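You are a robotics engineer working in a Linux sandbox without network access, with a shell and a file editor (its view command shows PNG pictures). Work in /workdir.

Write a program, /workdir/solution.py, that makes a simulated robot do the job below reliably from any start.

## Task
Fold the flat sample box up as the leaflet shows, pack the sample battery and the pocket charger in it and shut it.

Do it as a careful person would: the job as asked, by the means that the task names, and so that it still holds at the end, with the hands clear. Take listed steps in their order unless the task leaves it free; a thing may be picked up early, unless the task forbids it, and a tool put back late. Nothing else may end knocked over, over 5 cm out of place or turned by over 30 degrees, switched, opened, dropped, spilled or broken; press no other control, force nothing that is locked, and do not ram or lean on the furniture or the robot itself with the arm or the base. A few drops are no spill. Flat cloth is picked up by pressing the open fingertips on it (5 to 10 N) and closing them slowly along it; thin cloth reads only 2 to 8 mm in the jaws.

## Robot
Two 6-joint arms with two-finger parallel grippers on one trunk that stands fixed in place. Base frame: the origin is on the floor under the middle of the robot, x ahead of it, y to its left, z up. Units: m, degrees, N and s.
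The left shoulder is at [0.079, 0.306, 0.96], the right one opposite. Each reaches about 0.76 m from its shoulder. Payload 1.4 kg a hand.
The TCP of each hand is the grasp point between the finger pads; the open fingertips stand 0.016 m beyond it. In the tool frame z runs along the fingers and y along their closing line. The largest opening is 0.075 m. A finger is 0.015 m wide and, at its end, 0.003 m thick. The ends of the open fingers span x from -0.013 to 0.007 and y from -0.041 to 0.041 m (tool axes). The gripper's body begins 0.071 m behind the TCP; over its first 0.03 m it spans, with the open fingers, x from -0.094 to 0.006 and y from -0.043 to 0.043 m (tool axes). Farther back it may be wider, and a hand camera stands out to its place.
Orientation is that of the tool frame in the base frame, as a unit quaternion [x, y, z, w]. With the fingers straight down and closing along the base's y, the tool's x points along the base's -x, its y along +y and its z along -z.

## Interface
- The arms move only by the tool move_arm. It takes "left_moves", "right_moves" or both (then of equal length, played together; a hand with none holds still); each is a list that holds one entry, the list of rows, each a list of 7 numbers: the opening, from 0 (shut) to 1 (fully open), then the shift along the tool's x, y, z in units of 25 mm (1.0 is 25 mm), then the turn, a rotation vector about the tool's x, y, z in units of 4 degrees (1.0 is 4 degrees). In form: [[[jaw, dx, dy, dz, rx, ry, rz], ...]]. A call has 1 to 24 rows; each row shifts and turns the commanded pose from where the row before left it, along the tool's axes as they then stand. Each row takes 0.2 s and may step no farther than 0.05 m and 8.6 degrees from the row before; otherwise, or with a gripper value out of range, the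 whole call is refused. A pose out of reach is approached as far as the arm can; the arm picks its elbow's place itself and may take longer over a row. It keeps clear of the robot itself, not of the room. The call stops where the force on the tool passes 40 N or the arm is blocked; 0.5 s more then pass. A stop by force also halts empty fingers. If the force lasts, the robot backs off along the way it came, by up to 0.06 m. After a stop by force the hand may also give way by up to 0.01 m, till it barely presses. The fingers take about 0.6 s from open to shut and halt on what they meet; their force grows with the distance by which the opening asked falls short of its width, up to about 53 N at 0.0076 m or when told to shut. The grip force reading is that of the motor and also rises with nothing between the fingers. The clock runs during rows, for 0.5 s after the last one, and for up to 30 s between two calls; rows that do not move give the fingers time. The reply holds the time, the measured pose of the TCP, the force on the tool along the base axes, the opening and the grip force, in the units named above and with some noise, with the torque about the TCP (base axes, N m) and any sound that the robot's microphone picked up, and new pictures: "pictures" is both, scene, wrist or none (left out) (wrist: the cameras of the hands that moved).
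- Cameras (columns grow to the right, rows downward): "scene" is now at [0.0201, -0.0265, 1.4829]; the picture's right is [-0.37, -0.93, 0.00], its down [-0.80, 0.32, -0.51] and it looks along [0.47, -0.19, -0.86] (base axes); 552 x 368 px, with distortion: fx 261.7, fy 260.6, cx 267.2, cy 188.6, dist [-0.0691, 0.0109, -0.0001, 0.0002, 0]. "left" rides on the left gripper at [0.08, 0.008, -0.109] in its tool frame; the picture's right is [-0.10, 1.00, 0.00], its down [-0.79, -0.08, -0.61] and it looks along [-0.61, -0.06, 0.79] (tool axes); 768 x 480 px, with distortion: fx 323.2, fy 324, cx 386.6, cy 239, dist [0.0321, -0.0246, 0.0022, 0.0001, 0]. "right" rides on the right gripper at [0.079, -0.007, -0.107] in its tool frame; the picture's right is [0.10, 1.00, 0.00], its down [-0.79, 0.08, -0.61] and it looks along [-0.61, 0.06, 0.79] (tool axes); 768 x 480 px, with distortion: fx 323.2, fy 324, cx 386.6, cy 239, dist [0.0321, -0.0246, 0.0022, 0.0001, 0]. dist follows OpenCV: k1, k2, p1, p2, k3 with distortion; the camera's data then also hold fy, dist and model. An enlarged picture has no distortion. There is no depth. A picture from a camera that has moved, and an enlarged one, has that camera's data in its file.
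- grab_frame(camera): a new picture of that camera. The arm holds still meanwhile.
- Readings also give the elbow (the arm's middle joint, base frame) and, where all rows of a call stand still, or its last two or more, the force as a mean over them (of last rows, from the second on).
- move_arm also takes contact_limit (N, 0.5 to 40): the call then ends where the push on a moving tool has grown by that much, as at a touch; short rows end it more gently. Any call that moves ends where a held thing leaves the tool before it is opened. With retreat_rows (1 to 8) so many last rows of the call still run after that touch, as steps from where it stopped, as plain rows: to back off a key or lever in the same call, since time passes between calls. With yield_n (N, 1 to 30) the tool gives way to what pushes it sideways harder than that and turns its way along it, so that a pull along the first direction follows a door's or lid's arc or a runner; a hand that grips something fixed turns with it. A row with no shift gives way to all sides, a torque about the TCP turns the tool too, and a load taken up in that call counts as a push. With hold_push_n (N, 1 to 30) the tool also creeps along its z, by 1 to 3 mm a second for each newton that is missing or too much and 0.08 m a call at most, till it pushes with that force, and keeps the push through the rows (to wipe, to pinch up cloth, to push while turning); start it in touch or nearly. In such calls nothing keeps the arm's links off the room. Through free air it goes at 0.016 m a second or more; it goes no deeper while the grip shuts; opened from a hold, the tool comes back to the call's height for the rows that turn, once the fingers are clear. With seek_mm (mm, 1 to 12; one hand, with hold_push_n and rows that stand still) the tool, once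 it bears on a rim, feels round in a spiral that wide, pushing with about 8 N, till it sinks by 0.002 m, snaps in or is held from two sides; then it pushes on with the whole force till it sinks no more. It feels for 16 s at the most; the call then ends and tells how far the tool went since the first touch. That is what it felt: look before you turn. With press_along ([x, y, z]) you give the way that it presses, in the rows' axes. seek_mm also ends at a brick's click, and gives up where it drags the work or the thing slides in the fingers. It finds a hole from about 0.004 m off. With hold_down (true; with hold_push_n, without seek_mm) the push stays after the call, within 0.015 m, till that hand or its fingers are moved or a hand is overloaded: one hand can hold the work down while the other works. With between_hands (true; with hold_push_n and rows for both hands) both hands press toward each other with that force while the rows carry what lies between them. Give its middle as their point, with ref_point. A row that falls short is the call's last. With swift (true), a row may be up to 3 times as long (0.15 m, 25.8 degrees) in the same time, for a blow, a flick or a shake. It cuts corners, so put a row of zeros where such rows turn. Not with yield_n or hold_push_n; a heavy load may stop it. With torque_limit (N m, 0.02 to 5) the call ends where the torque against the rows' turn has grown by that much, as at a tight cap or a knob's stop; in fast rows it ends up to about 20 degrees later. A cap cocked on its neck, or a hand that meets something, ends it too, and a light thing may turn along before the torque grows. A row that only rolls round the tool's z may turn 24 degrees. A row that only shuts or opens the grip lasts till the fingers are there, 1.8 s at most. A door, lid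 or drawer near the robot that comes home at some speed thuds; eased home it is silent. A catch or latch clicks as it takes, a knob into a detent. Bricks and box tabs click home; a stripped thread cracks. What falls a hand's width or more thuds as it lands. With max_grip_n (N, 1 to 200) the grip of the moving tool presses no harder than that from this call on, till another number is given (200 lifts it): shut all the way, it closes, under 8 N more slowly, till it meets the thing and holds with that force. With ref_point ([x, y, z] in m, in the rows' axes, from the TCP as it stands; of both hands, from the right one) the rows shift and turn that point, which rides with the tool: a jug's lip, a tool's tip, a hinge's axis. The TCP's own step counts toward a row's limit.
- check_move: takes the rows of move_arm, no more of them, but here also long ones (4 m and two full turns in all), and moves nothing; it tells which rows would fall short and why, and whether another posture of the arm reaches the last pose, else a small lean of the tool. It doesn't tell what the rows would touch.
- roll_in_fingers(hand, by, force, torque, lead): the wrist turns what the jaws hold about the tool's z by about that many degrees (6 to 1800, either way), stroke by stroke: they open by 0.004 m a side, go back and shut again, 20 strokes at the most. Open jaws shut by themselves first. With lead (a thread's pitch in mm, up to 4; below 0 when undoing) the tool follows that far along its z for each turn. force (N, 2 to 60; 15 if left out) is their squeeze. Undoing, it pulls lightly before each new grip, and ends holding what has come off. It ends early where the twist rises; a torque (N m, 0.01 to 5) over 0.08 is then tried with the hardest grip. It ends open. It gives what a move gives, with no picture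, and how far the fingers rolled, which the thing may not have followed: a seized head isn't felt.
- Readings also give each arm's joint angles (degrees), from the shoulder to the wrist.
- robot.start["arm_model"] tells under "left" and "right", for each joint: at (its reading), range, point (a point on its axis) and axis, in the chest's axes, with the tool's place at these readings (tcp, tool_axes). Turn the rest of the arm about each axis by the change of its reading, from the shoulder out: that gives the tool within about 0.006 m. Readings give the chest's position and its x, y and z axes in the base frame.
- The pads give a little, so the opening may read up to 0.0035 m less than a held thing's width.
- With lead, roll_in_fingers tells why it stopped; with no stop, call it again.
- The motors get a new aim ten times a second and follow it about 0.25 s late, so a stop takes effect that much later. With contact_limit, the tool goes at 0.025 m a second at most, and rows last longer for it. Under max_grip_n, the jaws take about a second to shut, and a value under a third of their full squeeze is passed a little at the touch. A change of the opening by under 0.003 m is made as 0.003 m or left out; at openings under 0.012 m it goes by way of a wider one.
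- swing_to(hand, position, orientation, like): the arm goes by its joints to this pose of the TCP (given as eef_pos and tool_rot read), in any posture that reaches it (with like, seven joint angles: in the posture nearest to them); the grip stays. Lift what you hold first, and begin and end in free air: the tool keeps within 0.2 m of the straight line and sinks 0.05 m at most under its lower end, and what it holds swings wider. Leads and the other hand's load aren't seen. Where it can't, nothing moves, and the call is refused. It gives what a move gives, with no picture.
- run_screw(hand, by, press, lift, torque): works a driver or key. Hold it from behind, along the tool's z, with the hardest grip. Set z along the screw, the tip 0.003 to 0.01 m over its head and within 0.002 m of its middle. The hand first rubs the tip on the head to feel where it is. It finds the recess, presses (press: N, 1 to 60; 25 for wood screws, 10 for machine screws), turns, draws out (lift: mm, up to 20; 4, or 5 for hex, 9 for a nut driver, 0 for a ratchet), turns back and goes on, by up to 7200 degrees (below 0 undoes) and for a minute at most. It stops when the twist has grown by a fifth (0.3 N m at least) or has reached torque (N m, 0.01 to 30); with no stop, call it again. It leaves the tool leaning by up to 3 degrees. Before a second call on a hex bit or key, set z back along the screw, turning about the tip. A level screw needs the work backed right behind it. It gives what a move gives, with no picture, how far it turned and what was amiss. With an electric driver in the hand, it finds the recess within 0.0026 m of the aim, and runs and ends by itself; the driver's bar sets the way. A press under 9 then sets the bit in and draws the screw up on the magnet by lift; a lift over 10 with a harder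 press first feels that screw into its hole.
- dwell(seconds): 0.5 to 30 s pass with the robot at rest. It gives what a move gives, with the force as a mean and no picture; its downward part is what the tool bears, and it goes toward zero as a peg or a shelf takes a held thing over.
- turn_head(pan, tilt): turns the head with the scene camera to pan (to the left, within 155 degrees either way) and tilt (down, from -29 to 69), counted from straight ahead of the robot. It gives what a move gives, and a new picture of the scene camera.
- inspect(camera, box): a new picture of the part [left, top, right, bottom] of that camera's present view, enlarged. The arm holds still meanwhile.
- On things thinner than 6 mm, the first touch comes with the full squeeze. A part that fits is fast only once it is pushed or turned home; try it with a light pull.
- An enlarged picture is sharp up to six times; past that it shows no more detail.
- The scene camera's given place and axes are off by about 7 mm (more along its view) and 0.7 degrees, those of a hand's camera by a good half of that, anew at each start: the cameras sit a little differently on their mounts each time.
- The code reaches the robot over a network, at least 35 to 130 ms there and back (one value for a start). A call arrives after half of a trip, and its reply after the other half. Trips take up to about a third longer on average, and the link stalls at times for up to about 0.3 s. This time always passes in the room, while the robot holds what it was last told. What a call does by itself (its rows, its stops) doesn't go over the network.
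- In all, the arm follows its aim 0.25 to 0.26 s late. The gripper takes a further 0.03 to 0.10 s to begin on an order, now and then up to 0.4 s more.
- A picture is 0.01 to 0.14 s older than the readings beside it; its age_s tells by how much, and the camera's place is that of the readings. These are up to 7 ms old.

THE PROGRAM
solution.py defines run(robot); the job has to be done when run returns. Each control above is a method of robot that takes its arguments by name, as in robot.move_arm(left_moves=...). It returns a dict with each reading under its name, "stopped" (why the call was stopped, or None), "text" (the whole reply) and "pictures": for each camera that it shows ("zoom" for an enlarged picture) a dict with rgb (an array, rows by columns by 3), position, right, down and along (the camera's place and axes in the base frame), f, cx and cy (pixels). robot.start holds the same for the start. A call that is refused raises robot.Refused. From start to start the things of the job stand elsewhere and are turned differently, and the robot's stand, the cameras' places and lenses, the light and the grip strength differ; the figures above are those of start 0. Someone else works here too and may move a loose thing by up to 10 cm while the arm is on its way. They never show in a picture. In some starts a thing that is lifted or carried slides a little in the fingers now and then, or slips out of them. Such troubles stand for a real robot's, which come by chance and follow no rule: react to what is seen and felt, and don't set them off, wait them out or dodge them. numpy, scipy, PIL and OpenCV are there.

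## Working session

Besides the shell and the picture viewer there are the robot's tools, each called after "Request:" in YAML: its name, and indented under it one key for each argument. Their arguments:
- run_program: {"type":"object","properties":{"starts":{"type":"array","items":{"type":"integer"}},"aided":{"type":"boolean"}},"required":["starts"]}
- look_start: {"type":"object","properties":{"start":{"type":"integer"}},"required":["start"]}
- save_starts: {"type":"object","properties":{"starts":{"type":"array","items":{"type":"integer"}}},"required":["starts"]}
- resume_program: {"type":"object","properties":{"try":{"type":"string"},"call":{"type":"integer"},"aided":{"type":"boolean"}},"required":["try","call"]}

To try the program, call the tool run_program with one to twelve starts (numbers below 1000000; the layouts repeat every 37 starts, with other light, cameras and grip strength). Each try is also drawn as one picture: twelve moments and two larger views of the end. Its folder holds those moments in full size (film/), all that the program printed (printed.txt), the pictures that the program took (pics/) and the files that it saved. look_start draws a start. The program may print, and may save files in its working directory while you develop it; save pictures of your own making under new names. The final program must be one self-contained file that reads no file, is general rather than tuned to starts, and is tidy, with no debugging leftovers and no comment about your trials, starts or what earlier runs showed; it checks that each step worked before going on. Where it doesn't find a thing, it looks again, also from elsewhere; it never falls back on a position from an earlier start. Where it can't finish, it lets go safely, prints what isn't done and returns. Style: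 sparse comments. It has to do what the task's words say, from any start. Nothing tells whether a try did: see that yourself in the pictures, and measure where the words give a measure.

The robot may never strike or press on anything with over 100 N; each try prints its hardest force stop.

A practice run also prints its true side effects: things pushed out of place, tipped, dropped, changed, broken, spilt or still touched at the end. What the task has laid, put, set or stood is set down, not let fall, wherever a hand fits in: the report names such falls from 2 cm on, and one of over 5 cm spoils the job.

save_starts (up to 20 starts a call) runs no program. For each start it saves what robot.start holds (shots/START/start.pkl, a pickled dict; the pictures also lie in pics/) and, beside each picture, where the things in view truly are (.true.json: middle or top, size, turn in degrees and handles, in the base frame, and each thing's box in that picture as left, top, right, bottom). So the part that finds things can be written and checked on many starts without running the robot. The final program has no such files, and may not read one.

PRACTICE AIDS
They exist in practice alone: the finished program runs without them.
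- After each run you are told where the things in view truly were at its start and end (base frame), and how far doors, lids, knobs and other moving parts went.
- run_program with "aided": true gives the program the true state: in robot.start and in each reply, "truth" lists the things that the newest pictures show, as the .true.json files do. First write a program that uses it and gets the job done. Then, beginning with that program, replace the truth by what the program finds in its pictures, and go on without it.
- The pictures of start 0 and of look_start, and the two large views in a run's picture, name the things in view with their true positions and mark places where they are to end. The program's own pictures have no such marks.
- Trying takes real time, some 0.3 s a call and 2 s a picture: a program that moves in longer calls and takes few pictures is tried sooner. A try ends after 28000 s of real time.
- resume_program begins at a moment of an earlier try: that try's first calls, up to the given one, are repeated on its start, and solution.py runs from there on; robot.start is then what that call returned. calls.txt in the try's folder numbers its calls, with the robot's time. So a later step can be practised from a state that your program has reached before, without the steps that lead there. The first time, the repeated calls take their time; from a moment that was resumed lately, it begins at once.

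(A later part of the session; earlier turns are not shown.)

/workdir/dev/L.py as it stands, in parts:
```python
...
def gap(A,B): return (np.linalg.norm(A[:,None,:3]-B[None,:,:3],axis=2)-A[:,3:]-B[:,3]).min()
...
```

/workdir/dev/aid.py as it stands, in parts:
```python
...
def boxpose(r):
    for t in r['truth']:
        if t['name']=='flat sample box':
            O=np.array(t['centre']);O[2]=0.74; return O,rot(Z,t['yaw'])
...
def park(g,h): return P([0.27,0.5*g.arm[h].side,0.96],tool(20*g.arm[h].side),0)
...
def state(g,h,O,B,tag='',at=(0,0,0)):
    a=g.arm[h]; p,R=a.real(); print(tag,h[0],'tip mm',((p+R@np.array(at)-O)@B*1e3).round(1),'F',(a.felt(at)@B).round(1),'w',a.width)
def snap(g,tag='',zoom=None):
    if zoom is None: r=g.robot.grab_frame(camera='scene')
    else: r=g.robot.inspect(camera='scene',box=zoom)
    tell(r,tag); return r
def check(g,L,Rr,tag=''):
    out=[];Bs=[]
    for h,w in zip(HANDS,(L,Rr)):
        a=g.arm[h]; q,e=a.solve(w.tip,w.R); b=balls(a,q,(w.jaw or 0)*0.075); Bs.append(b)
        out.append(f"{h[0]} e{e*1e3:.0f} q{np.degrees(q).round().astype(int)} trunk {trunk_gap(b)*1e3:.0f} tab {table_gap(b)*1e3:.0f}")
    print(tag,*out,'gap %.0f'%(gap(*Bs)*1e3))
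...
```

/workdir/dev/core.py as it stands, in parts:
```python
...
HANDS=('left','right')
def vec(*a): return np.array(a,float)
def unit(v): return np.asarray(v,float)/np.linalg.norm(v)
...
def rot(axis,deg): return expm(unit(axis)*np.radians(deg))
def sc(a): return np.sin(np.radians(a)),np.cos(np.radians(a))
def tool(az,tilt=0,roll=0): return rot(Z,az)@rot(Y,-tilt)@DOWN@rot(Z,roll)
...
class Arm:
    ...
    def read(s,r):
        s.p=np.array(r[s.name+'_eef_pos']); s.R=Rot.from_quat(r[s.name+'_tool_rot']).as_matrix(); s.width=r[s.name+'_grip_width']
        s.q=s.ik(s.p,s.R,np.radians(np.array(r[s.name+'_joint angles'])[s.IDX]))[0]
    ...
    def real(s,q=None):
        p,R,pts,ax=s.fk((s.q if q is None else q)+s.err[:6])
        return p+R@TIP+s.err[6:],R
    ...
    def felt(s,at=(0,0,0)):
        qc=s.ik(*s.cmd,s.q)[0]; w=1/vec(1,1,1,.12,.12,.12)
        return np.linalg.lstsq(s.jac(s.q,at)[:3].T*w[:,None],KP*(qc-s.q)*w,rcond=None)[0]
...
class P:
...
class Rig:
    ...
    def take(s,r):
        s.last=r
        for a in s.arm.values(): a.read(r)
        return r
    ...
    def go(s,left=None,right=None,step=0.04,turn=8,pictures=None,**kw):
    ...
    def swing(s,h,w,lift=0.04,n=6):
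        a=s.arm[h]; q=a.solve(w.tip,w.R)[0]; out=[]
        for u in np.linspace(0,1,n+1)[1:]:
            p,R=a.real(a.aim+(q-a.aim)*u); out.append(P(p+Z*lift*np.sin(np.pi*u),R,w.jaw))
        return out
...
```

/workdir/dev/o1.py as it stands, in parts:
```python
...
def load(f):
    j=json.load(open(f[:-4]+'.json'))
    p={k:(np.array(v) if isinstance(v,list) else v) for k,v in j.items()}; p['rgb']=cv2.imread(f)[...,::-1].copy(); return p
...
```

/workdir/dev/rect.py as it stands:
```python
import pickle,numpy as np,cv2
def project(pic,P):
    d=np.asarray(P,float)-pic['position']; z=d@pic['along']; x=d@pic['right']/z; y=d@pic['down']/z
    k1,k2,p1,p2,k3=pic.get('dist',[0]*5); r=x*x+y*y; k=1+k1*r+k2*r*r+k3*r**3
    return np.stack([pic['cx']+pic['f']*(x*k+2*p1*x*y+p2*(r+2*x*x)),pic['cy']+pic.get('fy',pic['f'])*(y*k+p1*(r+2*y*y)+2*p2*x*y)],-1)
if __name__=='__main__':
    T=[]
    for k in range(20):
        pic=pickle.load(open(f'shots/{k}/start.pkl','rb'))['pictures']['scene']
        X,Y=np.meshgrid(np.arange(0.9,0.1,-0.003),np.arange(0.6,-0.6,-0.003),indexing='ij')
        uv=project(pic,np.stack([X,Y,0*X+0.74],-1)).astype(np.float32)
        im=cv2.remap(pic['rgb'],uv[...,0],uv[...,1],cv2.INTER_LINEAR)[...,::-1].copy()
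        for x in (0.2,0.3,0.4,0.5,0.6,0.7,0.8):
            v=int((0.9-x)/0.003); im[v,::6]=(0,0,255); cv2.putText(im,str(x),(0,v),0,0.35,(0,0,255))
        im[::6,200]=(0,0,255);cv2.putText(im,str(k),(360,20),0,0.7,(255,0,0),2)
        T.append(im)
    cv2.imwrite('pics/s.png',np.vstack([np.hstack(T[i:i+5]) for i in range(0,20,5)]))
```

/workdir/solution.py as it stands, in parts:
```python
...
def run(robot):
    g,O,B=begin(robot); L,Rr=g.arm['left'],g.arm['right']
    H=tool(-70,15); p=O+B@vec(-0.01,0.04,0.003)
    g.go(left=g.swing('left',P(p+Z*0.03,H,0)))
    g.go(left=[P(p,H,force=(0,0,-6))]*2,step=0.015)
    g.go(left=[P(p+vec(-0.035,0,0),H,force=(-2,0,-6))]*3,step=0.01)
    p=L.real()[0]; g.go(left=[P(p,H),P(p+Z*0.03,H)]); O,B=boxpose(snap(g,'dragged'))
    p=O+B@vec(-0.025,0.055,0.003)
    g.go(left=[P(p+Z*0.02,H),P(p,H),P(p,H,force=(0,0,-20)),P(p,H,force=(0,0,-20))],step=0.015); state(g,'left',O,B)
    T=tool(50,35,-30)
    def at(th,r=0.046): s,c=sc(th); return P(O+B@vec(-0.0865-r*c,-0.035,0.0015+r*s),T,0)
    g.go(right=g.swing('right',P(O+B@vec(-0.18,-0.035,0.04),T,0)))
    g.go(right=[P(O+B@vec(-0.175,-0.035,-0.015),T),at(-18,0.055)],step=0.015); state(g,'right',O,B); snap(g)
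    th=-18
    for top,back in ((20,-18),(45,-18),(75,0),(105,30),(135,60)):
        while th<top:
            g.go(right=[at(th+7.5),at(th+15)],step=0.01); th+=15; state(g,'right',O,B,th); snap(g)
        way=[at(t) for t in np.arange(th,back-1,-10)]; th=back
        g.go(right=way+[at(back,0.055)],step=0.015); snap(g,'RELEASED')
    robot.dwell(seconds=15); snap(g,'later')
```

View /workdir/pics/s.png

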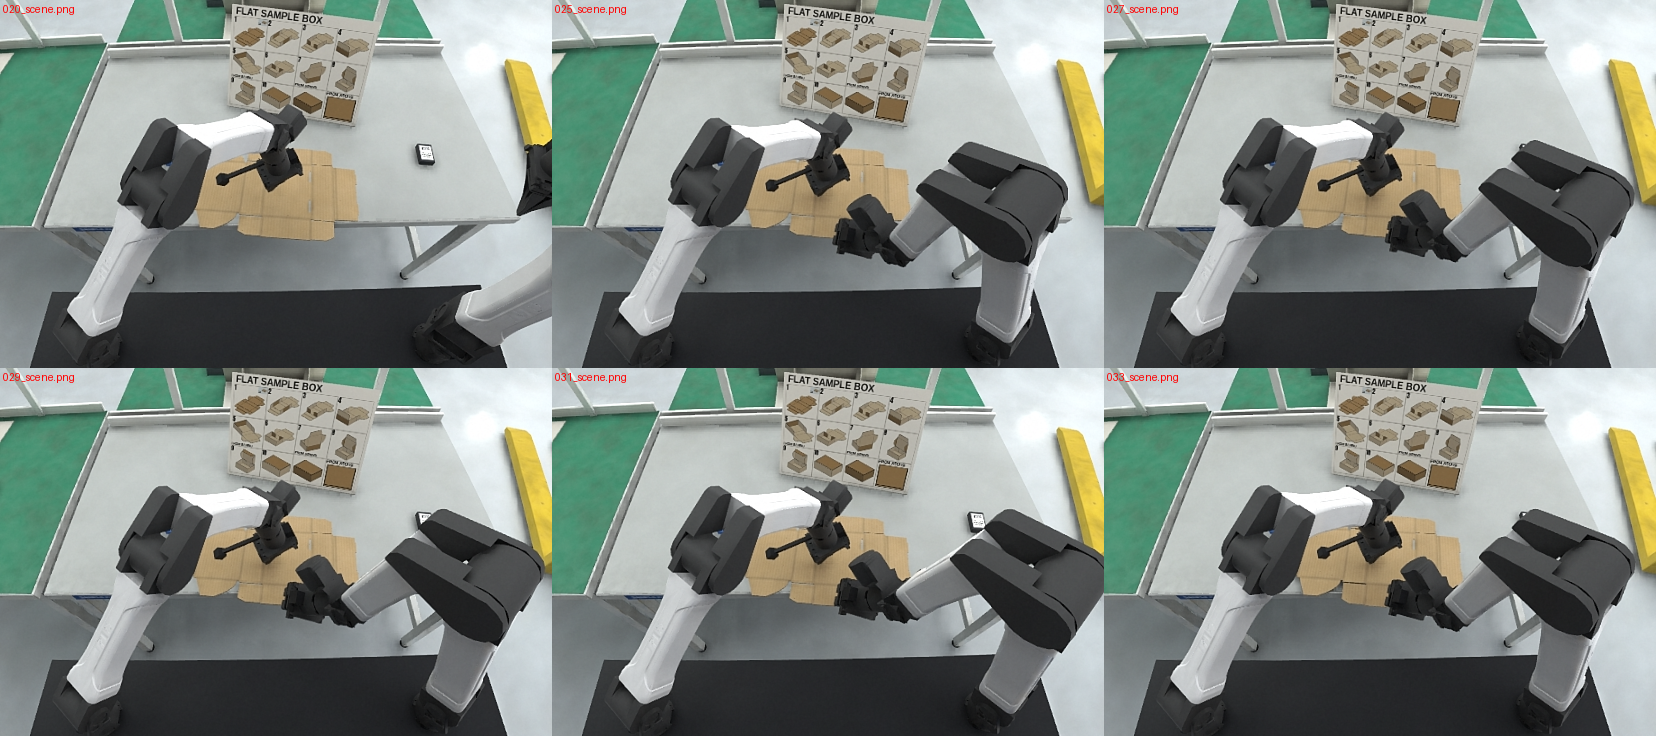

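```bash
cd /workdir && sed -n 18,26p runs/017_start11/calls.txt; cat >> dev/aid.py <<'E'
CAL={11:{'left' : ([0.01869, 0.0062, -0.00123, 0.00591, 0.0675, 0.041, 0.0027, 0.00044, 0.00134], [0.00257, 0.00194, 0.00338]),'right' : ([-0.00386, 0.02506, -0.0131, 0.0785, 0.00256, 0.04954, 0.01434, -0.00312, 0.00259], [-0.00108, -0.00271, 0.00658])}}
def resume(robot,k):
    import os
    print('has model','arm_model' in robot.start,'sees workdir',os.path.exists('/workdir/dev'),os.getcwd())
    g=Rig(robot)
    for h in HANDS: g.arm[h].err,g.arm[h].eye=map(np.array,CAL[k][h])
    O,B=boxpose(snap(g,'resumed')); return g,O,B
def drag(g,h,p,R,d,press=8):
    a=g.arm[h]; F=vec(0,0,-press)
    g.go(**{h:[P(p+Z*0.015,R,0),P(p,R),P(p,R,force=F),P(p,R,force=F)]},step=0.02)
    p=a.real()[0]; u=unit(d); f=0.45*press
    g.go(**{h:[P(p,R,force=F+u*f),P(p+d,R,force=F+u*f),P(p+d,R,force=F+u*f)]},step=0.008)
    print('dragged',a.real()[0]-p,a.felt())
    p=a.real()[0]; g.go(**{h:[P(p,R,force=F),P(p,R),P(p+Z*0.03,R)]})
E
cat > dev/e7.py <<'E'
def run(robot):
    g,O,B=resume(robot,11); L,Rr=g.arm['left'],g.arm['right']
    H=tool(-25,10); drag(g,'left',O+B@vec(-0.01,0.04,0.003),H,vec(-0.02,0,0)); O,B=boxpose(snap(g,'dragged'))
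    p=O+B@vec(-0.03,0.058,0.003)
    g.go(left=[P(p+Z*0.02,H),P(p,H),P(p,H,force=(0,0,-25)),P(p,H,force=(0,0,-25))],step=0.015); state(g,'left',O,B)
    T=B@rot(Y,-32)@tool(90)
    def at(th,r=0.046): s,c=sc(th); return P(O+B@vec(-0.0865-r*c,-0.05,0.0015+r*s),T,0)
    check(g,P(p,H),at(-20));check(g,P(p,H),at(120))
    g.go(right=g.swing('right',P(O+B@vec(-0.175,-0.05,0.04),T,0)))
    g.go(right=[P(O+B@vec(-0.165,-0.05,-0.022),T),at(-25,0.052)],step=0.015); state(g,'right',O,B); snap(g)
    th=-25
    for top,back in ((30,-10),(65,5),(95,20),(125,50)):
        while th<top:
            g.go(right=[at(th+7.5,0.04),at(th+15,0.04)],step=0.01); th+=15; state(g,'right',O,B,th); r=snap(g)
            if th>30 and not any(t.get('now',0)>8 for t in r['truth']): return
        way=[at(t,0.04) for t in np.arange(th,back-1,-10)]; th=back
        g.go(right=way+[at(back,0.042)],step=0.015); state(g,'right',O,B,th); snap(g,'RELEASED')
    robot.dwell(seconds=15); snap(g,'later')
E
cat dev/core.py dev/aid.py dev/e7.py > solution.py
```

```text
18 46.9 s move_arm
19 46.9 s grab_frame
20 48.1 s move_arm
21 48.1 s grab_frame
22 49.1 s move_arm
23 49.1 s grab_frame
24 50.1 s move_arm
25 50.1 s grab_frame
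26 51.9 s move_arm
```

Request:
resume_program:
  try: "017_start11"
  call: 20
  aided: true

```text
start 11: the program ran to its end; ended at 70 s after 25 calls; force stops 0; side effects: sb box is still touched; picture: runs/018_start11/film.png
truly, at the start (base frame, m): flat sample box middle [0.477, -0.061, 0.741], turned -6.0 degrees; sample battery middle [0.59, 0.262, 0.748], turned 86.0 degrees; flat sample box inside top [0.477, -0.059, 0.743], turned -6.0 degrees; pocket charger middle [0.574, -0.478, 0.749], turned 84.0 degrees; flat sample box left front ear middle [0.352, -0.142, 0.741], turned to -0.0 degrees (shut 90.0, open 0.0); flat sample box inner wall middle [0.461, -0.22, 0.741], turned to -0.0 degrees (shut 90.0, open 0.0); flat sample box wall top middle [0.464, -0.189, 0.741], turned to -0.0 degrees (shut 90.0, open 0.0); flat sample box front wall middle [0.467, -0.156, 0.741], turned to -0.0 degrees (shut 90.0, open 0.0); flat sample box left side middle [0.361, -0.05, 0.741], turned to -0.0 degrees (shut 90.0, open 0.0); flat sample box right front ear middle [0.582, -0.165, 0.741], turned to -0.0 degrees (shut 90.0, open 0.0); flat sample box left back ear middle [0.371, 0.043, 0.741], turned to 0.0 degrees (shut 90.0, open 0.0); flat sample box back wall middle [0.486, 0.034, 0.741], turned to -0.0 degrees (shut 90.0, open 0.0); flat sample box right side middle [0.592, -0.073, 0.741], turned to -0.0 degrees (shut 90.0, open 0.0); flat sample box lid flap middle [0.504, 0.21, 0.741], turned to -0.0 degrees (shut 90.0, open 0.0); flat sample box left lid wing middle [0.393, 0.138, 0.741], turned to 0.0 degrees (shut 90.0, open 0.0); flat sample box right back ear middle [0.601, 0.02, 0.741], turned to 0.0 degrees (shut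 90.0, open 0.0)
truly, at the end (base frame, m): flat sample box middle [0.478, -0.053, 0.742], turned 1.0 degrees; sample battery middle [0.59, 0.262, 0.748], turned 86.0 degrees; flat sample box inside top [0.478, -0.052, 0.743], turned 1.0 degrees; pocket charger middle [0.574, -0.478, 0.749], turned 84.0 degrees; flat sample box back wall middle [0.476, 0.043, 0.742], turned to -0.0 degrees (shut 90.0, open 0.0); flat sample box left front ear middle [0.364, -0.148, 0.742], turned to -0.0 degrees (shut 90.0, open 0.0); flat sample box left side middle [0.362, -0.055, 0.742], turned to 1.2 degrees (shut 90.0, open 0.0); flat sample box left back ear middle [0.361, 0.037, 0.743], turned to 1.3 degrees (shut 90.0, open 0.0); flat sample box lid middle [0.474, 0.133, 0.741], turned to 0.0 degrees (shut 90.0, open 0.0); flat sample box left lid wing middle [0.371, 0.134, 0.742], turned to 0.0 degrees (shut 90.0, open 0.0); flat sample box front wall middle [0.48, -0.149, 0.742], turned to 0.1 degrees (shut 90.0, open 0.0); flat sample box right back ear middle [0.592, 0.041, 0.742], turned to 1.3 degrees (shut 90.0, open 0.0); flat sample box right side middle [0.593, -0.051, 0.742], turned to 0.0 degrees (shut 90.0, open 0.0); flat sample box wall top middle [0.48, -0.181, 0.742], turned to -0.0 degrees (shut 90.0, open 0.0); flat sample box inner wall middle [0.481, -0.213, 0.742], turned to -0.0 degrees (shut 90.0, open 0.0); flat sample box right lid wing middle [0.578, 0.138, 0.742], turned to 0.1 degrees (shut 90.0, open 0.0)
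truly, parts that move: flat sample box left front ear turns from 90 (shut) to 0 (open) degrees: -0 at the start, -0 to -0 on the way, -0 at the end; flat sample box inner wall turns from 90 (shut) to 0 (open) degrees: -0 at the start, -0 to -0 on the way, -0 at the end; flat sample box wall top turns from 90 (shut) to 0 (open) degrees: -0 at the start, -0 to -0 on the way, -0 at the end; flat sample box front wall turns from 90 (shut) to 0 (open) degrees: -0 at the start, -0 to 0.1 on the way, 0.1 at the end; flat sample box left side turns from 90 (shut) to 0 (open) degrees: -0 at the start, -0 to 11.3 on the way, 1.2 at the end; flat sample box right front ear turns from 90 (shut) to 0 (open) degrees: -0 at the start, -0 to -0 on the way, -0 at the end; flat sample box left back ear turns from 90 (shut) to 0 (open) degrees: 0 at the start, 0 to 6.3 on the way, 1.3 at the end; flat sample box back wall turns from 90 (shut) to 0 (open) degrees: -0 at the start, -0 to 7.3 on the way, -0 at the end
has model True sees workdir True /workdir/runs/018_start11
  T resumed box [0.463, -0.063, 0.741] yaw -6.0 tilt 0; left side=5.1
dragged [-0.0054  0.0014 -0.0016] [-6.0075  0.8585 -5.5255]
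  T dragged box [0.462, -0.058, 0.742] yaw -3.0 tilt 0; left side=3.3
STOP left stopped in row 10 (left hand): the arm was blocked (hand on something outside); the commanded pose is now the measured one []
 l tip mm [-24.   58.1   5.2] F [0. 0. 0.] w 0.0
 l e0 q[37 58 69 43 88 11] trunk 142 tab 87 r e0 q[ 57  33 135 -11 117 -37] trunk 50 tab 40 gap 14
 l e0 q[37 58 69 43 88 11] trunk 142 tab 87 r e0 q[ 48  27 126   1 114 -47] trunk 117 tab 96 gap 4
 r tip mm [-137.8  -53.1  -19.8] F [ 2.3 -0.3 -2.5] w 0.0
  T  box [0.464, -0.058, 0.741] yaw -3.0 tilt 0
-10 r tip mm [-133.3  -57.4  -12.2] F [-0.2  0.7  2.5] w 0.0
  T  box [0.467, -0.056, 0.743] yaw -1.0 tilt 1; back wall=1.2; left side=4.5; left back ear=0.9; right back ear=1.1
5 r tip mm [-134.   -56.3   -3.2] F [-0.8  0.6  3.6] w 0.0
  T  box [0.467, -0.056, 0.745] yaw -1.0 tilt 3; back wall=3.2; left side=8.2; left back ear=2.6; right back ear=3.1
20 r tip mm [-133.1  -57.     6.8] F [0.2 0.7 2.8] w 0.0
  T  box [0.468, -0.056, 0.748] yaw 0.0 tilt 5; back wall=5.4; left side=10.2; left back ear=4.6; right back ear=5.1
35 r tip mm [-131.8  -57.8   13.2] F [-0.1  0.5  3.7] w 0.0
  T  box [0.469, -0.056, 0.75] yaw 0.0 tilt 7; back wall=7.3; left side=11.3; left back ear=6.3; right back ear=6.9
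-10 r tip mm [-130.2  -53.    -5.6] F [ 1.5  0.  -1.1] w 0.0
  T RELEASED box [0.476, -0.053, 0.742] yaw 1.0 tilt 0; left side=1.3; left back ear=1.3; right back ear=1.3
5 r tip mm [-129.2  -54.2    0.5] F [-1.3  0.4  2.7] w 0.0
  T  box [0.477, -0.053, 0.742] yaw 1.0 tilt 0; left side=1.2; left back ear=1.3; right back ear=1.3
20 r tip mm [-126.4  -52.5   11.9] F [-0.8  0.2  1.7] w 0.0
  T  box [0.478, -0.053, 0.742] yaw 1.0 tilt 0; left side=1.2; left back ear=1.3; right back ear=1.3
35 r tip mm [-121.9  -51.6   21.6] F [-0.3  0.2  0.9] w 0.0
  T  box [0.478, -0.053, 0.742] yaw 1.0 tilt 0; left side=1.2; left back ear=1.3; right back ear=1.3
```

```bash
cd /workdir
python3 - <<'E'
s=open('/workdir/dev/e7.py').read()
s=s.replace("g,O,B=resume(robot,11);","g,O,B=quick(robot,11);").replace("vec(-0.02,0,0)","vec(-0.035,0,0)").replace("H=tool(-25,10); drag(g,'left',O+B@vec(-0.01,0.04,0.003)","H=tool(-25,10); g.go(left=g.swing('left',P(O+B@vec(-0.01,0.04,0.04),H,0))); drag(g,'left',O+B@vec(-0.01,0.04,0.003)")
open('/workdir/dev/e7.py','w').write(s)
E
cat >> dev/aid.py <<'E'
def quick(robot,k):
    g=Rig(robot)
    for h in HANDS: g.arm[h].err,g.arm[h].eye=map(np.array,CAL[k][h])
    g.go(left=park(g,'left'),right=park(g,'right'),max_grip_n=15)
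    return (g,*boxpose(robot.turn_head(pan=0,tilt=60)))
E
cat dev/core.py dev/aid.py dev/e7.py > solution.py
```

```text
(no output)
```

Request:
run_program:
  starts: [11]
  aided: true

```text
start 11: the program ran to its end; ended at 70 s after 65 calls; force stops 0; side effects: sb box is still touched; sb box left side is still touched; picture: runs/019_start11/film.png
truly, at the start (base frame, m): flat sample box middle [0.477, -0.061, 0.741], turned -6.0 degrees; sample battery middle [0.59, 0.262, 0.748], turned 86.0 degrees; flat sample box inside top [0.477, -0.059, 0.743], turned -6.0 degrees; pocket charger middle [0.574, -0.478, 0.749], turned 84.0 degrees; flat sample box left front ear middle [0.352, -0.142, 0.741], turned to -0.0 degrees (shut 90.0, open 0.0); flat sample box inner wall middle [0.461, -0.22, 0.741], turned to -0.0 degrees (shut 90.0, open 0.0); flat sample box wall top middle [0.464, -0.189, 0.741], turned to -0.0 degrees (shut 90.0, open 0.0); flat sample box front wall middle [0.467, -0.156, 0.741], turned to -0.0 degrees (shut 90.0, open 0.0); flat sample box left side middle [0.361, -0.05, 0.741], turned to -0.0 degrees (shut 90.0, open 0.0); flat sample box right front ear middle [0.582, -0.165, 0.741], turned to -0.0 degrees (shut 90.0, open 0.0); flat sample box left back ear middle [0.371, 0.043, 0.741], turned to 0.0 degrees (shut 90.0, open 0.0); flat sample box back wall middle [0.486, 0.034, 0.741], turned to -0.0 degrees (shut 90.0, open 0.0); flat sample box right side middle [0.592, -0.073, 0.741], turned to -0.0 degrees (shut 90.0, open 0.0); flat sample box lid flap middle [0.504, 0.21, 0.741], turned to -0.0 degrees (shut 90.0, open 0.0); flat sample box left lid wing middle [0.393, 0.138, 0.741], turned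 to 0.0 degrees (shut 90.0, open 0.0); flat sample box right back ear middle [0.601, 0.02, 0.741], turned to 0.0 degrees (shut 90.0, open 0.0)
truly, at the end (base frame, m): flat sample box middle [0.459, -0.058, 0.741], turned -2.0 degrees; sample battery middle [0.59, 0.262, 0.748], turned 86.0 degrees; flat sample box inside top [0.459, -0.056, 0.743], turned -2.0 degrees; pocket charger middle [0.574, -0.478, 0.749], turned 84.0 degrees; flat sample box left front ear middle [0.35, -0.146, 0.763], turned to -0.0 degrees (shut 90.0, open 0.0); flat sample box back wall middle [0.463, 0.038, 0.742], turned to 0.0 degrees (shut 90.0, open 0.0); flat sample box left side middle [0.354, -0.053, 0.764], turned to 49.1 degrees (shut 90.0, open 0.0); flat sample box left back ear middle [0.358, 0.039, 0.764], turned to 0.7 degrees (shut 90.0, open 0.0); flat sample box lid middle [0.467, 0.128, 0.742], turned to -0.0 degrees (shut 90.0, open 0.0); flat sample box front wall middle [0.455, -0.153, 0.742], turned to -0.0 degrees (shut 90.0, open 0.0); flat sample box left lid wing middle [0.364, 0.136, 0.742], turned to 0.0 degrees (shut 90.0, open 0.0); flat sample box wall top middle [0.454, -0.186, 0.742], turned to -0.0 degrees (shut 90.0, open 0.0); flat sample box right back ear middle [0.579, 0.03, 0.742], turned to 0.2 degrees (shut 90.0, open 0.0); flat sample box right side middle [0.575, -0.063, 0.742], turned to 0.0 degrees (shut 90.0, open 0.0); flat sample box inner wall middle [0.452, -0.218, 0.742], turned to -0.0 degrees (shut 90.0, open 0.0); flat sample box right lid wing middle [0.571, 0.127, 0.742], turned to 0.0 degrees (shut 90.0, open 0.0)
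truly, parts that move: flat sample box left front ear turns from 90 (shut) to 0 (open) degrees: -0 at the start, -0 to -0 on the way, -0 at the end; flat sample box inner wall turns from 90 (shut) to 0 (open) degrees: -0 at the start, -0 to -0 on the way, -0 at the end; flat sample box wall top turns from 90 (shut) to 0 (open) degrees: -0 at the start, -0 to -0 on the way, -0 at the end; flat sample box front wall turns from 90 (shut) to 0 (open) degrees: -0 at the start, -0 to -0 on the way, -0 at the end; flat sample box left side turns from 90 (shut) to 0 (open) degrees: -0 at the start, -0 to 78.6 on the way, 49.1 at the end; flat sample box right front ear turns from 90 (shut) to 0 (open) degrees: -0 at the start, -0 to -0 on the way, 0 at the end; flat sample box left back ear turns from 90 (shut) to 0 (open) degrees: 0 at the start, 0 to 0.7 on the way, 0.7 at the end; flat sample box back wall turns from 90 (shut) to 0 (open) degrees: -0 at the start, -0 to 0.2 on the way, 0 at the end
 -56.9   18.8] F [ 1.  -0.2  6.4] w 0.0
  T  box [0.456, -0.059, 0.741] yaw -4.0 tilt 0; left side=37.1; left back ear=0.7
5 r tip mm [-135.2  -55.6   -1.9] F [0.1 0.4 3.1] w 0.0
  T RELEASED box [0.456, -0.059, 0.741] yaw -4.0 tilt 0; left side=14.9; left back ear=0.7
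20 r tip mm [-132.4  -55.9    4.2] F [-1.8  0.4  5.6] w 0.0
  T  box [0.456, -0.059, 0.741] yaw -4.0 tilt 0; left side=20.7; left back ear=0.7
35 r tip mm [-129.6  -56.    11.6] F [-1.5  0.3  6.2] w 0.0
  T  box [0.456, -0.059, 0.741] yaw -4.0 tilt 0; left side=28.1; left back ear=0.7
50 r tip mm [-125.9  -56.4   17.3] F [-0.9  0.1  6.4] w 0.0
  T  box [0.456, -0.059, 0.741] yaw -4.0 tilt 0; left side=34.8; left back ear=0.7
65 r tip mm [-122.8  -57.1   20.8] F [1.1 0.1 5.2] w 0.0
  T  box [0.456, -0.059, 0.741] yaw -4.0 tilt 0; left side=39.1; left back ear=0.7
80 r tip mm [-117.1  -58.5   24.5] F [3.3 0.1 2.6] w 0.0
  T  box [0.458, -0.058, 0.741] yaw -3.0 tilt 0; left side=44.2; left back ear=0.7
95 r tip mm [-100.3  -57.2   29.8] F [ 3.2 -0.1  1.6] w 0.0
  T  box [0.459, -0.058, 0.741] yaw -3.0 tilt 0; left side=63.0; left back ear=0.7
20 r tip mm [-125.6  -53.7   12.8] F [-2.   0.2  3.5] w 0.0
  T RELEASED box [0.459, -0.058, 0.741] yaw -3.0 tilt 0; left side=32.5; left back ear=0.7
35 r tip mm [-122.6  -55.2   15.6] F [-4.2  0.1  6.6] w 0.0
  T  box [0.459, -0.058, 0.741] yaw -3.0 tilt 0; left side=35.0; left back ear=0.7
50 r tip mm [-116.9  -54.9   23. ] F [-3.4 -0.1  6.2] w 0.0
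  T  box [0.459, -0.058, 0.741] yaw -3.0 tilt 0; left side=44.0; left back ear=0.7
65 r tip mm [-112.6  -55.8   26.3] F [-2.2  0.1  5.4] w 0.0
  T  box [0.459, -0.058, 0.741] yaw -3.0 tilt 0; left side=49.0; left back ear=0.7
80 r tip mm [-102.7  -55.7   31.2] F [-0.7  0.1  3.7] w 0.0
  T  box [0.459, -0.058, 0.741] yaw -3.0 tilt 0; left side=60.4; left back ear=0.7
95 r tip mm [-92.  -54.8  34.9] F [0.8 0.  1.2] w 0.0
  T  box [0.459, -0.058, 0.741] yaw -3.0 tilt 0; left side=72.0; left back ear=0.7
110 r tip mm [-87.6 -56.   28.8] F [1.9 0.  1.5] w 0.0
  T  box [0.459, -0.058, 0.741] yaw -3.0 tilt 0; left side=75.2; left back ear=0.7
125 r tip mm [-83.8 -57.1  21.3] F [ 3.4 -0.2  1.2] w 0.0
  T  box [0.459, -0.058, 0.741] yaw -2.0 tilt 0; left side=78.6; left back ear=0.7
50 r tip mm [-113.5  -55.    26.1] F [-4.   0.7  6.2] w 0.0
  T RELEASED box [0.459, -0.058, 0.741] yaw -2.0 tilt 0; left side=49.3; left back ear=0.7
  T later box [0.459, -0.058, 0.741] yaw -2.0 tilt 0; left side=49.1; left back ear=0.7
```

```bash
cd /workdir && head -20 runs/019_start11/printed.txt | cut -c1-150; tail -5 runs/019_start11/calls.txt
```

```text
dragged [-0.0302 -0.0007  0.0009] [-3.6049  0.0507 -8.1602]
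  T dragged box [0.453, -0.06, 0.742] yaw -6.0 tilt 0
 l tip mm [-32.2  57.4   0.8] F [ -0.2   0.2 -24.2] w 0.0
 l e0 q[38 57 71 42 89 11] trunk 136 tab 87 r e0 q[ 60  34 133  -6 119 -31] trunk 40 tab 40 gap 11
 l e0 q[38 57 71 42 89 11] trunk 136 tab 87 r e0 q[ 49  27 125   3 116 -42] trunk 106 tab 96 gap 5
STOP right None [('right hand out of reach, approached as far as the arm can', "row 5 (row 5: the arm would meet the robot's body; short by 0.01 m and
 r tip mm [-168.5  -48.7   -5. ] F [0. 0. 0.] w 0.0
  T  box [0.453, -0.06, 0.741] yaw -6.0 tilt 0
-10 r tip mm [-138.3  -54.4  -17.2] F [-0.2  0.1  4.5] w 0.0
  T  box [0.454, -0.059, 0.741] yaw -5.0 tilt 0; left back ear=0.7
5 r tip mm [-137.9  -54.1   -8.7] F [-1.6  0.2  6.5] w 0.0
  T  box [0.455, -0.059, 0.741] yaw -5.0 tilt 0; left side=7.9; left back ear=0.7
20 r tip mm [-136.5  -54.5   -0.9] F [-2.1  0.1  8.3] w 0.0
  T  box [0.455, -0.059, 0.742] yaw -5.0 tilt 0; left side=15.1; left back ear=0.7
35 r tip mm [-133.1  -54.6    8.5] F [-1.4 -0.3  7.8] w 0.0
  T  box [0.455, -0.059, 0.742] yaw -5.0 tilt 0; left side=25.0; left back ear=0.7
-10 r tip mm [-138.3  -55.   -14.8] F [0.8 0.  3.4] w 0.0
  T RELEASED box [0.455, -0.059, 0.741] yaw -5.0 tilt 0; left side=2.4; left back ear=0.7
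5 r tip mm [-137.1  -55.1   -7.8] F [-1.3  0.1  6.5] w 0.0
  T  box [0.455, -0.059, 0.741] yaw -5.0 tilt 0; left side=8.5; left back ear=0.7
61 51.8 s grab_frame
62 54.2 s move_arm
63 54.2 s grab_frame
64 69.8 s dwell
65 69.8 s grab_frame
```

```bash
cd /workdir && cat > dev/e8.py <<'E'
import pickle
def run(robot):
    g,O,B=quick(robot,11); rng=np.random.default_rng(0); log=[]
    for c,az,tilt in (((0.35,0.2,0.82),-80,35),((0.5,0.2,0.83),-20,10)):
        base={h:P(vec(c[0],c[1]*a.side,c[2]),tool(az*a.side,tilt),0) for h,a in g.arm.items()}
        g.go(**{h:g.swing(h,base[h],0) for h in HANDS}); q0={h:a.aim.copy() for h,a in g.arm.items()}
        for i in range(40):
            d=np.radians(rng.uniform(-3,3,6)); prev={h:a.q for h,a in g.arm.items()}
            g.go(**{h:[(q0[h]+d,0)] for h in HANDS},step=0.01 if i%2 else 0.04)
            log.append({h:(prev[h],a.aim,a.q) for h,a in g.arm.items()})
            if i%5==4:
                prev={h:a.q for h,a in g.arm.items()}; g.take(robot.dwell(seconds=1.5)); log[-1]['late']={h:a.q for h,a in g.arm.items()}
    pickle.dump(log,open('fr.pkl','wb'))
E
cat dev/core.py dev/aid.py dev/e8.py > solution.py
```

```text
(no output)
```

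Request:
run_program:
  starts: [11]
  aided: true

```text
start 11: the program ran to its end; ended at 128 s after 100 calls; force stops 0; side effects: none; picture: runs/020_start11/film.png
truly, at the start (base frame, m): flat sample box middle [0.477, -0.061, 0.741], turned -6.0 degrees; sample battery middle [0.59, 0.262, 0.748], turned 86.0 degrees; flat sample box inside top [0.477, -0.059, 0.743], turned -6.0 degrees; pocket charger middle [0.574, -0.478, 0.749], turned 84.0 degrees; flat sample box left front ear middle [0.352, -0.142, 0.741], turned to -0.0 degrees (shut 90.0, open 0.0); flat sample box inner wall middle [0.461, -0.22, 0.741], turned to -0.0 degrees (shut 90.0, open 0.0); flat sample box wall top middle [0.464, -0.189, 0.741], turned to -0.0 degrees (shut 90.0, open 0.0); flat sample box front wall middle [0.467, -0.156, 0.741], turned to -0.0 degrees (shut 90.0, open 0.0); flat sample box left side middle [0.361, -0.05, 0.741], turned to -0.0 degrees (shut 90.0, open 0.0); flat sample box right front ear middle [0.582, -0.165, 0.741], turned to -0.0 degrees (shut 90.0, open 0.0); flat sample box left back ear middle [0.371, 0.043, 0.741], turned to 0.0 degrees (shut 90.0, open 0.0); flat sample box back wall middle [0.486, 0.034, 0.741], turned to -0.0 degrees (shut 90.0, open 0.0); flat sample box right side middle [0.592, -0.073, 0.741], turned to -0.0 degrees (shut 90.0, open 0.0); flat sample box lid flap middle [0.504, 0.21, 0.741], turned to -0.0 degrees (shut 90.0, open 0.0); flat sample box left lid wing middle [0.393, 0.138, 0.741], turned to 0.0 degrees (shut 90.0, open 0.0); flat sample box right back ear middle [0.601, 0.02, 0.741], turned to 0.0 degrees (shut 90.0, open 0.0)
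truly, at the end (base frame, m): flat sample box middle [0.477, -0.061, 0.741], turned -6.0 degrees; sample battery middle [0.59, 0.262, 0.748], turned 86.0 degrees; flat sample box inside top [0.477, -0.059, 0.743], turned -6.0 degrees; flat sample box lid flap middle [0.504, 0.21, 0.741], turned to -0.0 degrees (shut 90.0, open 0.0); flat sample box inner wall middle [0.461, -0.22, 0.741], turned to -0.0 degrees (shut 90.0, open 0.0); flat sample box wall top middle [0.464, -0.189, 0.741], turned to -0.0 degrees (shut 90.0, open 0.0); flat sample box front wall middle [0.467, -0.156, 0.741], turned to -0.0 degrees (shut 90.0, open 0.0); flat sample box lid middle [0.495, 0.124, 0.741], turned to -0.0 degrees (shut 90.0, open 0.0); flat sample box right front ear middle [0.582, -0.165, 0.741], turned to -0.0 degrees (shut 90.0, open 0.0); flat sample box left lid wing middle [0.393, 0.138, 0.741], turned to 0.0 degrees (shut 90.0, open 0.0); flat sample box right lid wing middle [0.598, 0.117, 0.741], turned to 0.0 degrees (shut 90.0, open 0.0); flat sample box left front ear middle [0.352, -0.142, 0.741], turned to -0.0 degrees (shut 90.0, open 0.0); flat sample box right side middle [0.592, -0.073, 0.741], turned to -0.0 degrees (shut 90.0, open 0.0); flat sample box back wall middle [0.486, 0.034, 0.741], turned to -0.0 degrees (shut 90.0, open 0.0); flat sample box left back ear middle [0.371, 0.043, 0.741], turned to 0.0 degrees (shut 90.0, open 0.0); flat sample box left side middle [0.361, -0.05, 0.741], turned to -0.0 degrees (shut 90.0, open 0.0)
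truly, parts that move: flat sample box left front ear turns from 90 (shut) to 0 (open) degrees: -0 at the start, -0 to -0 on the way, -0 at the end; flat sample box inner wall turns from 90 (shut) to 0 (open) degrees: -0 at the start, -0 to -0 on the way, -0 at the end; flat sample box wall top turns from 90 (shut) to 0 (open) degrees: -0 at the start, -0 to -0 on the way, -0 at the end; flat sample box front wall turns from 90 (shut) to 0 (open) degrees: -0 at the start, -0 to -0 on the way, -0 at the end; flat sample box left side turns from 90 (shut) to 0 (open) degrees: -0 at the start, -0 to -0 on the way, -0 at the end; flat sample box right front ear turns from 90 (shut) to 0 (open) degrees: -0 at the start, -0 to -0 on the way, -0 at the end; flat sample box left back ear turns from 90 (shut) to 0 (open) degrees: 0 at the start, 0 to 0 on the way, 0 at the end; flat sample box back wall turns from 90 (shut) to 0 (open) degrees: -0 at the start, -0 to -0 on the way, -0 at the end
```

```bash
cd /workdir && cat > dev/an10.py <<'E'
import pickle,numpy as np
np.set_printoptions(precision=2,suppress=True,linewidth=200)
log=pickle.load(open('runs/020_start11/fr.pkl','rb'))
for h in ('left','right'):
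  for part in (log[:40],log[40:]):
    A=np.degrees(np.array([l[h] for l in part])); d=A[:,1]-A[:,0]; e=A[:,1]-A[:,2]
    print(h)
    for j in range(6):
        up=d[:,j]>1.3; dn=d[:,j]<-1.3
        print('  j',j,'up %.2f+-%.2f  down %.2f+-%.2f'%(e[up,j].mean(),e[up,j].std(),e[dn,j].mean(),e[dn,j].std()),'late',np.array([np.degrees(l['late'][h]-l[h][2])[j] for l in part if 'late' in l]))
E
python3 dev/an10.py
```

```text
left
  j 0 up 0.08+-0.26  down -0.19+-0.20 late [-0.05 -0.04 -0.05  0.17  0.08 -0.14  0.13  0.04]
  j 1 up 0.06+-0.36  down -0.22+-0.31 late [-0.09  0.05 -0.05 -0.01  0.17 -0.03 -0.01  0.01]
  j 2 up 0.18+-0.29  down -0.40+-0.24 late [ 0.16 -0.02  0.1   0.08 -0.25  0.03  0.13  0.01]
  j 3 up 0.49+-0.37  down 0.02+-0.32 late [-0.15  0.02 -0.17 -0.13  0.07 -0.06 -0.11  0.01]
  j 4 up 0.20+-0.22  down -0.39+-0.14 late [-0.06 -0.05 -0.08  0.02 -0.01 -0.09  0.12 -0.02]
  j 5 up 0.19+-0.36  down -0.33+-0.22 late [-0.02 -0.13  0.09  0.02 -0.09 -0.03  0.2  -0.14]
left
  j 0 up 0.22+-0.18  down -0.04+-0.11 late [ 0.04 -0.04 -0.04  0.01  0.03 -0.05  0.02  0.02]
  j 1 up 0.41+-0.33  down -0.44+-0.27 late [-0.17 -0.11 -0.01  0.05 -0.02 -0.02 -0.1  -0.08]
  j 2 up 0.02+-0.39  down -0.32+-0.49 late [ 0.19  0.15 -0.21 -0.01  0.01  0.12  0.1   0.08]
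  j 3 up 0.19+-0.32  down -0.25+-0.27 late [-0.25 -0.15  0.12 -0.04  0.01 -0.1  -0.11 -0.13]
  j 4 up 0.33+-0.17  down -0.25+-0.15 late [ 0.01 -0.12 -0.01  0.    0.   -0.    0.12  0.11]
  j 5 up 0.29+-0.15  down -0.14+-0.24 late [ 0.05 -0.03 -0.14  0.01  0.03 -0.05  0.02  0.  ]
right
  j 0 up 0.17+-0.25  down -0.13+-0.14 late [ 0.04 -0.02  0.05  0.22 -0.    0.   -0.    0.02]
  j 1 up 0.12+-0.21  down -0.52+-0.22 late [-0.02  0.02  0.14  0.06  0.02 -0.02 -0.02  0.09]
  j 2 up 0.34+-0.25  down -0.14+-0.33 late [-0.01 -0.02 -0.13 -0.05 -0.02 -0.01  0.09 -0.12]
  j 3 up 0.24+-0.32  down -0.17+-0.34 late [-0.    0.02  0.25  0.01  0.01  0.03 -0.11  0.05]
  j 4 up 0.16+-0.08  down -0.40+-0.12 late [ 0.01 -0.01  0.02  0.13 -0.    0.   -0.01  0.01]
  j 5 up 0.19+-0.20  down -0.13+-0.24 late [ 0.05 -0.03 -0.04  0.11 -0.    0.    0.1  -0.08]
right
  j 0 up 0.13+-0.10  down -0.12+-0.14 late [-0.05 -0.04 -0.06  0.05 -0.   -0.03  0.01 -0.  ]
  j 1 up 0.31+-0.23  down -0.58+-0.35 late [ 0.02 -0.11  0.03  0.08  0.12 -0.09 -0.01  0.01]
  j 2 up 0.22+-0.37  down -0.08+-0.66 late [-0.13  0.14  0.03 -0.09 -0.11  0.06  0.04  0.02]
  j 3 up 0.33+-0.29  down -0.30+-0.30 late [ 0.11 -0.15 -0.07  0.12  0.12 -0.09 -0.03 -0.03]
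  j 4 up 0.09+-0.15  down -0.49+-0.11 late [-0.13 -0.12 -0.13  0.12  0.09 -0.1   0.12  0.13]
  j 5 up 0.21+-0.14  down -0.22+-0.15 late [-0.03 -0.03 -0.04  0.03 -0.13  0.09 -0.01  0.12]
```

```bash
cd /workdir
python3 dev/rect.py; python3 - <<'E'
import json,glob
for k in range(20):
    T=json.load(open(glob.glob(f'/workdir/shots/{k}/pics/*scene.true.json')[0]))
    T=T if isinstance(T,list) else T.get('things',T)
    print(k,[(t['name'][:9],t['centre'][:2],t.get('yaw')) for t in T if t['name'] in('flat sample box','sample battery','pocket charger') or 'leaf' in t['name']])
E
```

```text
0 [('flat samp', [0.532, -0.199], 30.0), ('sample ba', [0.548, 0.247], -120.0), ('pocket ch', [0.454, -0.44], -175.0)]
1 [('flat samp', [0.511, -0.093], -5.0), ('sample ba', [0.401, 0.304], -94.0), ('pocket ch', [0.655, -0.461], 29.0)]
2 [('flat samp', [0.42, 0.002], -169.0), ('sample ba', [0.42, 0.459], -46.0), ('pocket ch', [0.31, -0.4], -129.0)]
3 [('flat samp', [0.373, -0.08], -1.0), ('sample ba', [0.371, 0.278], -133.0), ('pocket ch', [0.439, -0.416], 152.0)]
4 [('flat samp', [0.418, -0.02], 13.0), ('sample ba', [0.515, 0.367], -46.0), ('pocket ch', [0.6, -0.266], 122.0)]
5 [('flat samp', [0.386, -0.048], 0.0), ('sample ba', [0.291, 0.3], 130.0), ('pocket ch', [0.467, -0.303], -81.0)]
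6 [('flat samp', [0.488, -0.009], -170.0), ('sample ba', [0.393, 0.303], -175.0), ('pocket ch', [0.435, -0.411], -16.0)]
7 [('flat samp', [0.476, -0.158], 18.0), ('sample ba', [0.533, 0.313], 27.0), ('pocket ch', [0.429, -0.445], -9.0)]
8 [('flat samp', [0.402, -0.079], 153.0), ('sample ba', [0.294, 0.304], 36.0), ('pocket ch', [0.379, -0.41], -65.0)]
9 [('flat samp', [0.43, 0.001], 123.0), ('sample ba', [0.462, 0.294], -111.0), ('pocket ch', [0.545, -0.33], -55.0)]
10 [('flat samp', [0.365, -0.009], -34.0), ('sample ba', [0.366, 0.348], 95.0), ('pocket ch', [0.393, -0.251], 75.0)]
11 [('flat samp', [0.477, -0.061], -6.0), ('sample ba', [0.59, 0.262], 86.0), ('pocket ch', [0.574, -0.478], 84.0)]
12 [('flat samp', [0.411, 0.025], -22.0), ('sample ba', [0.464, 0.4], 93.0), ('pocket ch', [0.379, -0.251], 23.0)]
13 [('flat samp', [0.362, -0.061], 8.0), ('sample ba', [0.445, 0.313], -149.0), ('pocket ch', [0.402, -0.354], -152.0)]
14 [('flat samp', [0.519, -0.069], 21.0), ('sample ba', [0.531, 0.257], -15.0), ('pocket ch', [0.487, -0.346], -147.0)]
15 [('flat samp', [0.437, -0.067], -24.0), ('sample ba', [0.47, 0.257], -19.0), ('pocket ch', [0.494, -0.391], -145.0)]
16 [('flat samp', [0.505, -0.073], 156.0), ('sample ba', [0.464, 0.258], 159.0), ('pocket ch', [0.4, -0.449], 22.0)]
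17 [('flat samp', [0.475, -0.108], -2.0), ('sample ba', [0.578, 0.344], 70.0), ('pocket ch', [0.712, -0.331], -13.0)]
18 [('flat samp', [0.35, -0.115], 14.0), ('sample ba', [0.406, 0.219], 178.0), ('pocket ch', [0.305, -0.402], -52.0)]
19 [('flat samp', [0.51, 0.026], 24.0), ('sample ba', [0.551, 0.309], -118.0), ('pocket ch', [0.405, -0.255], 142.0)]
```

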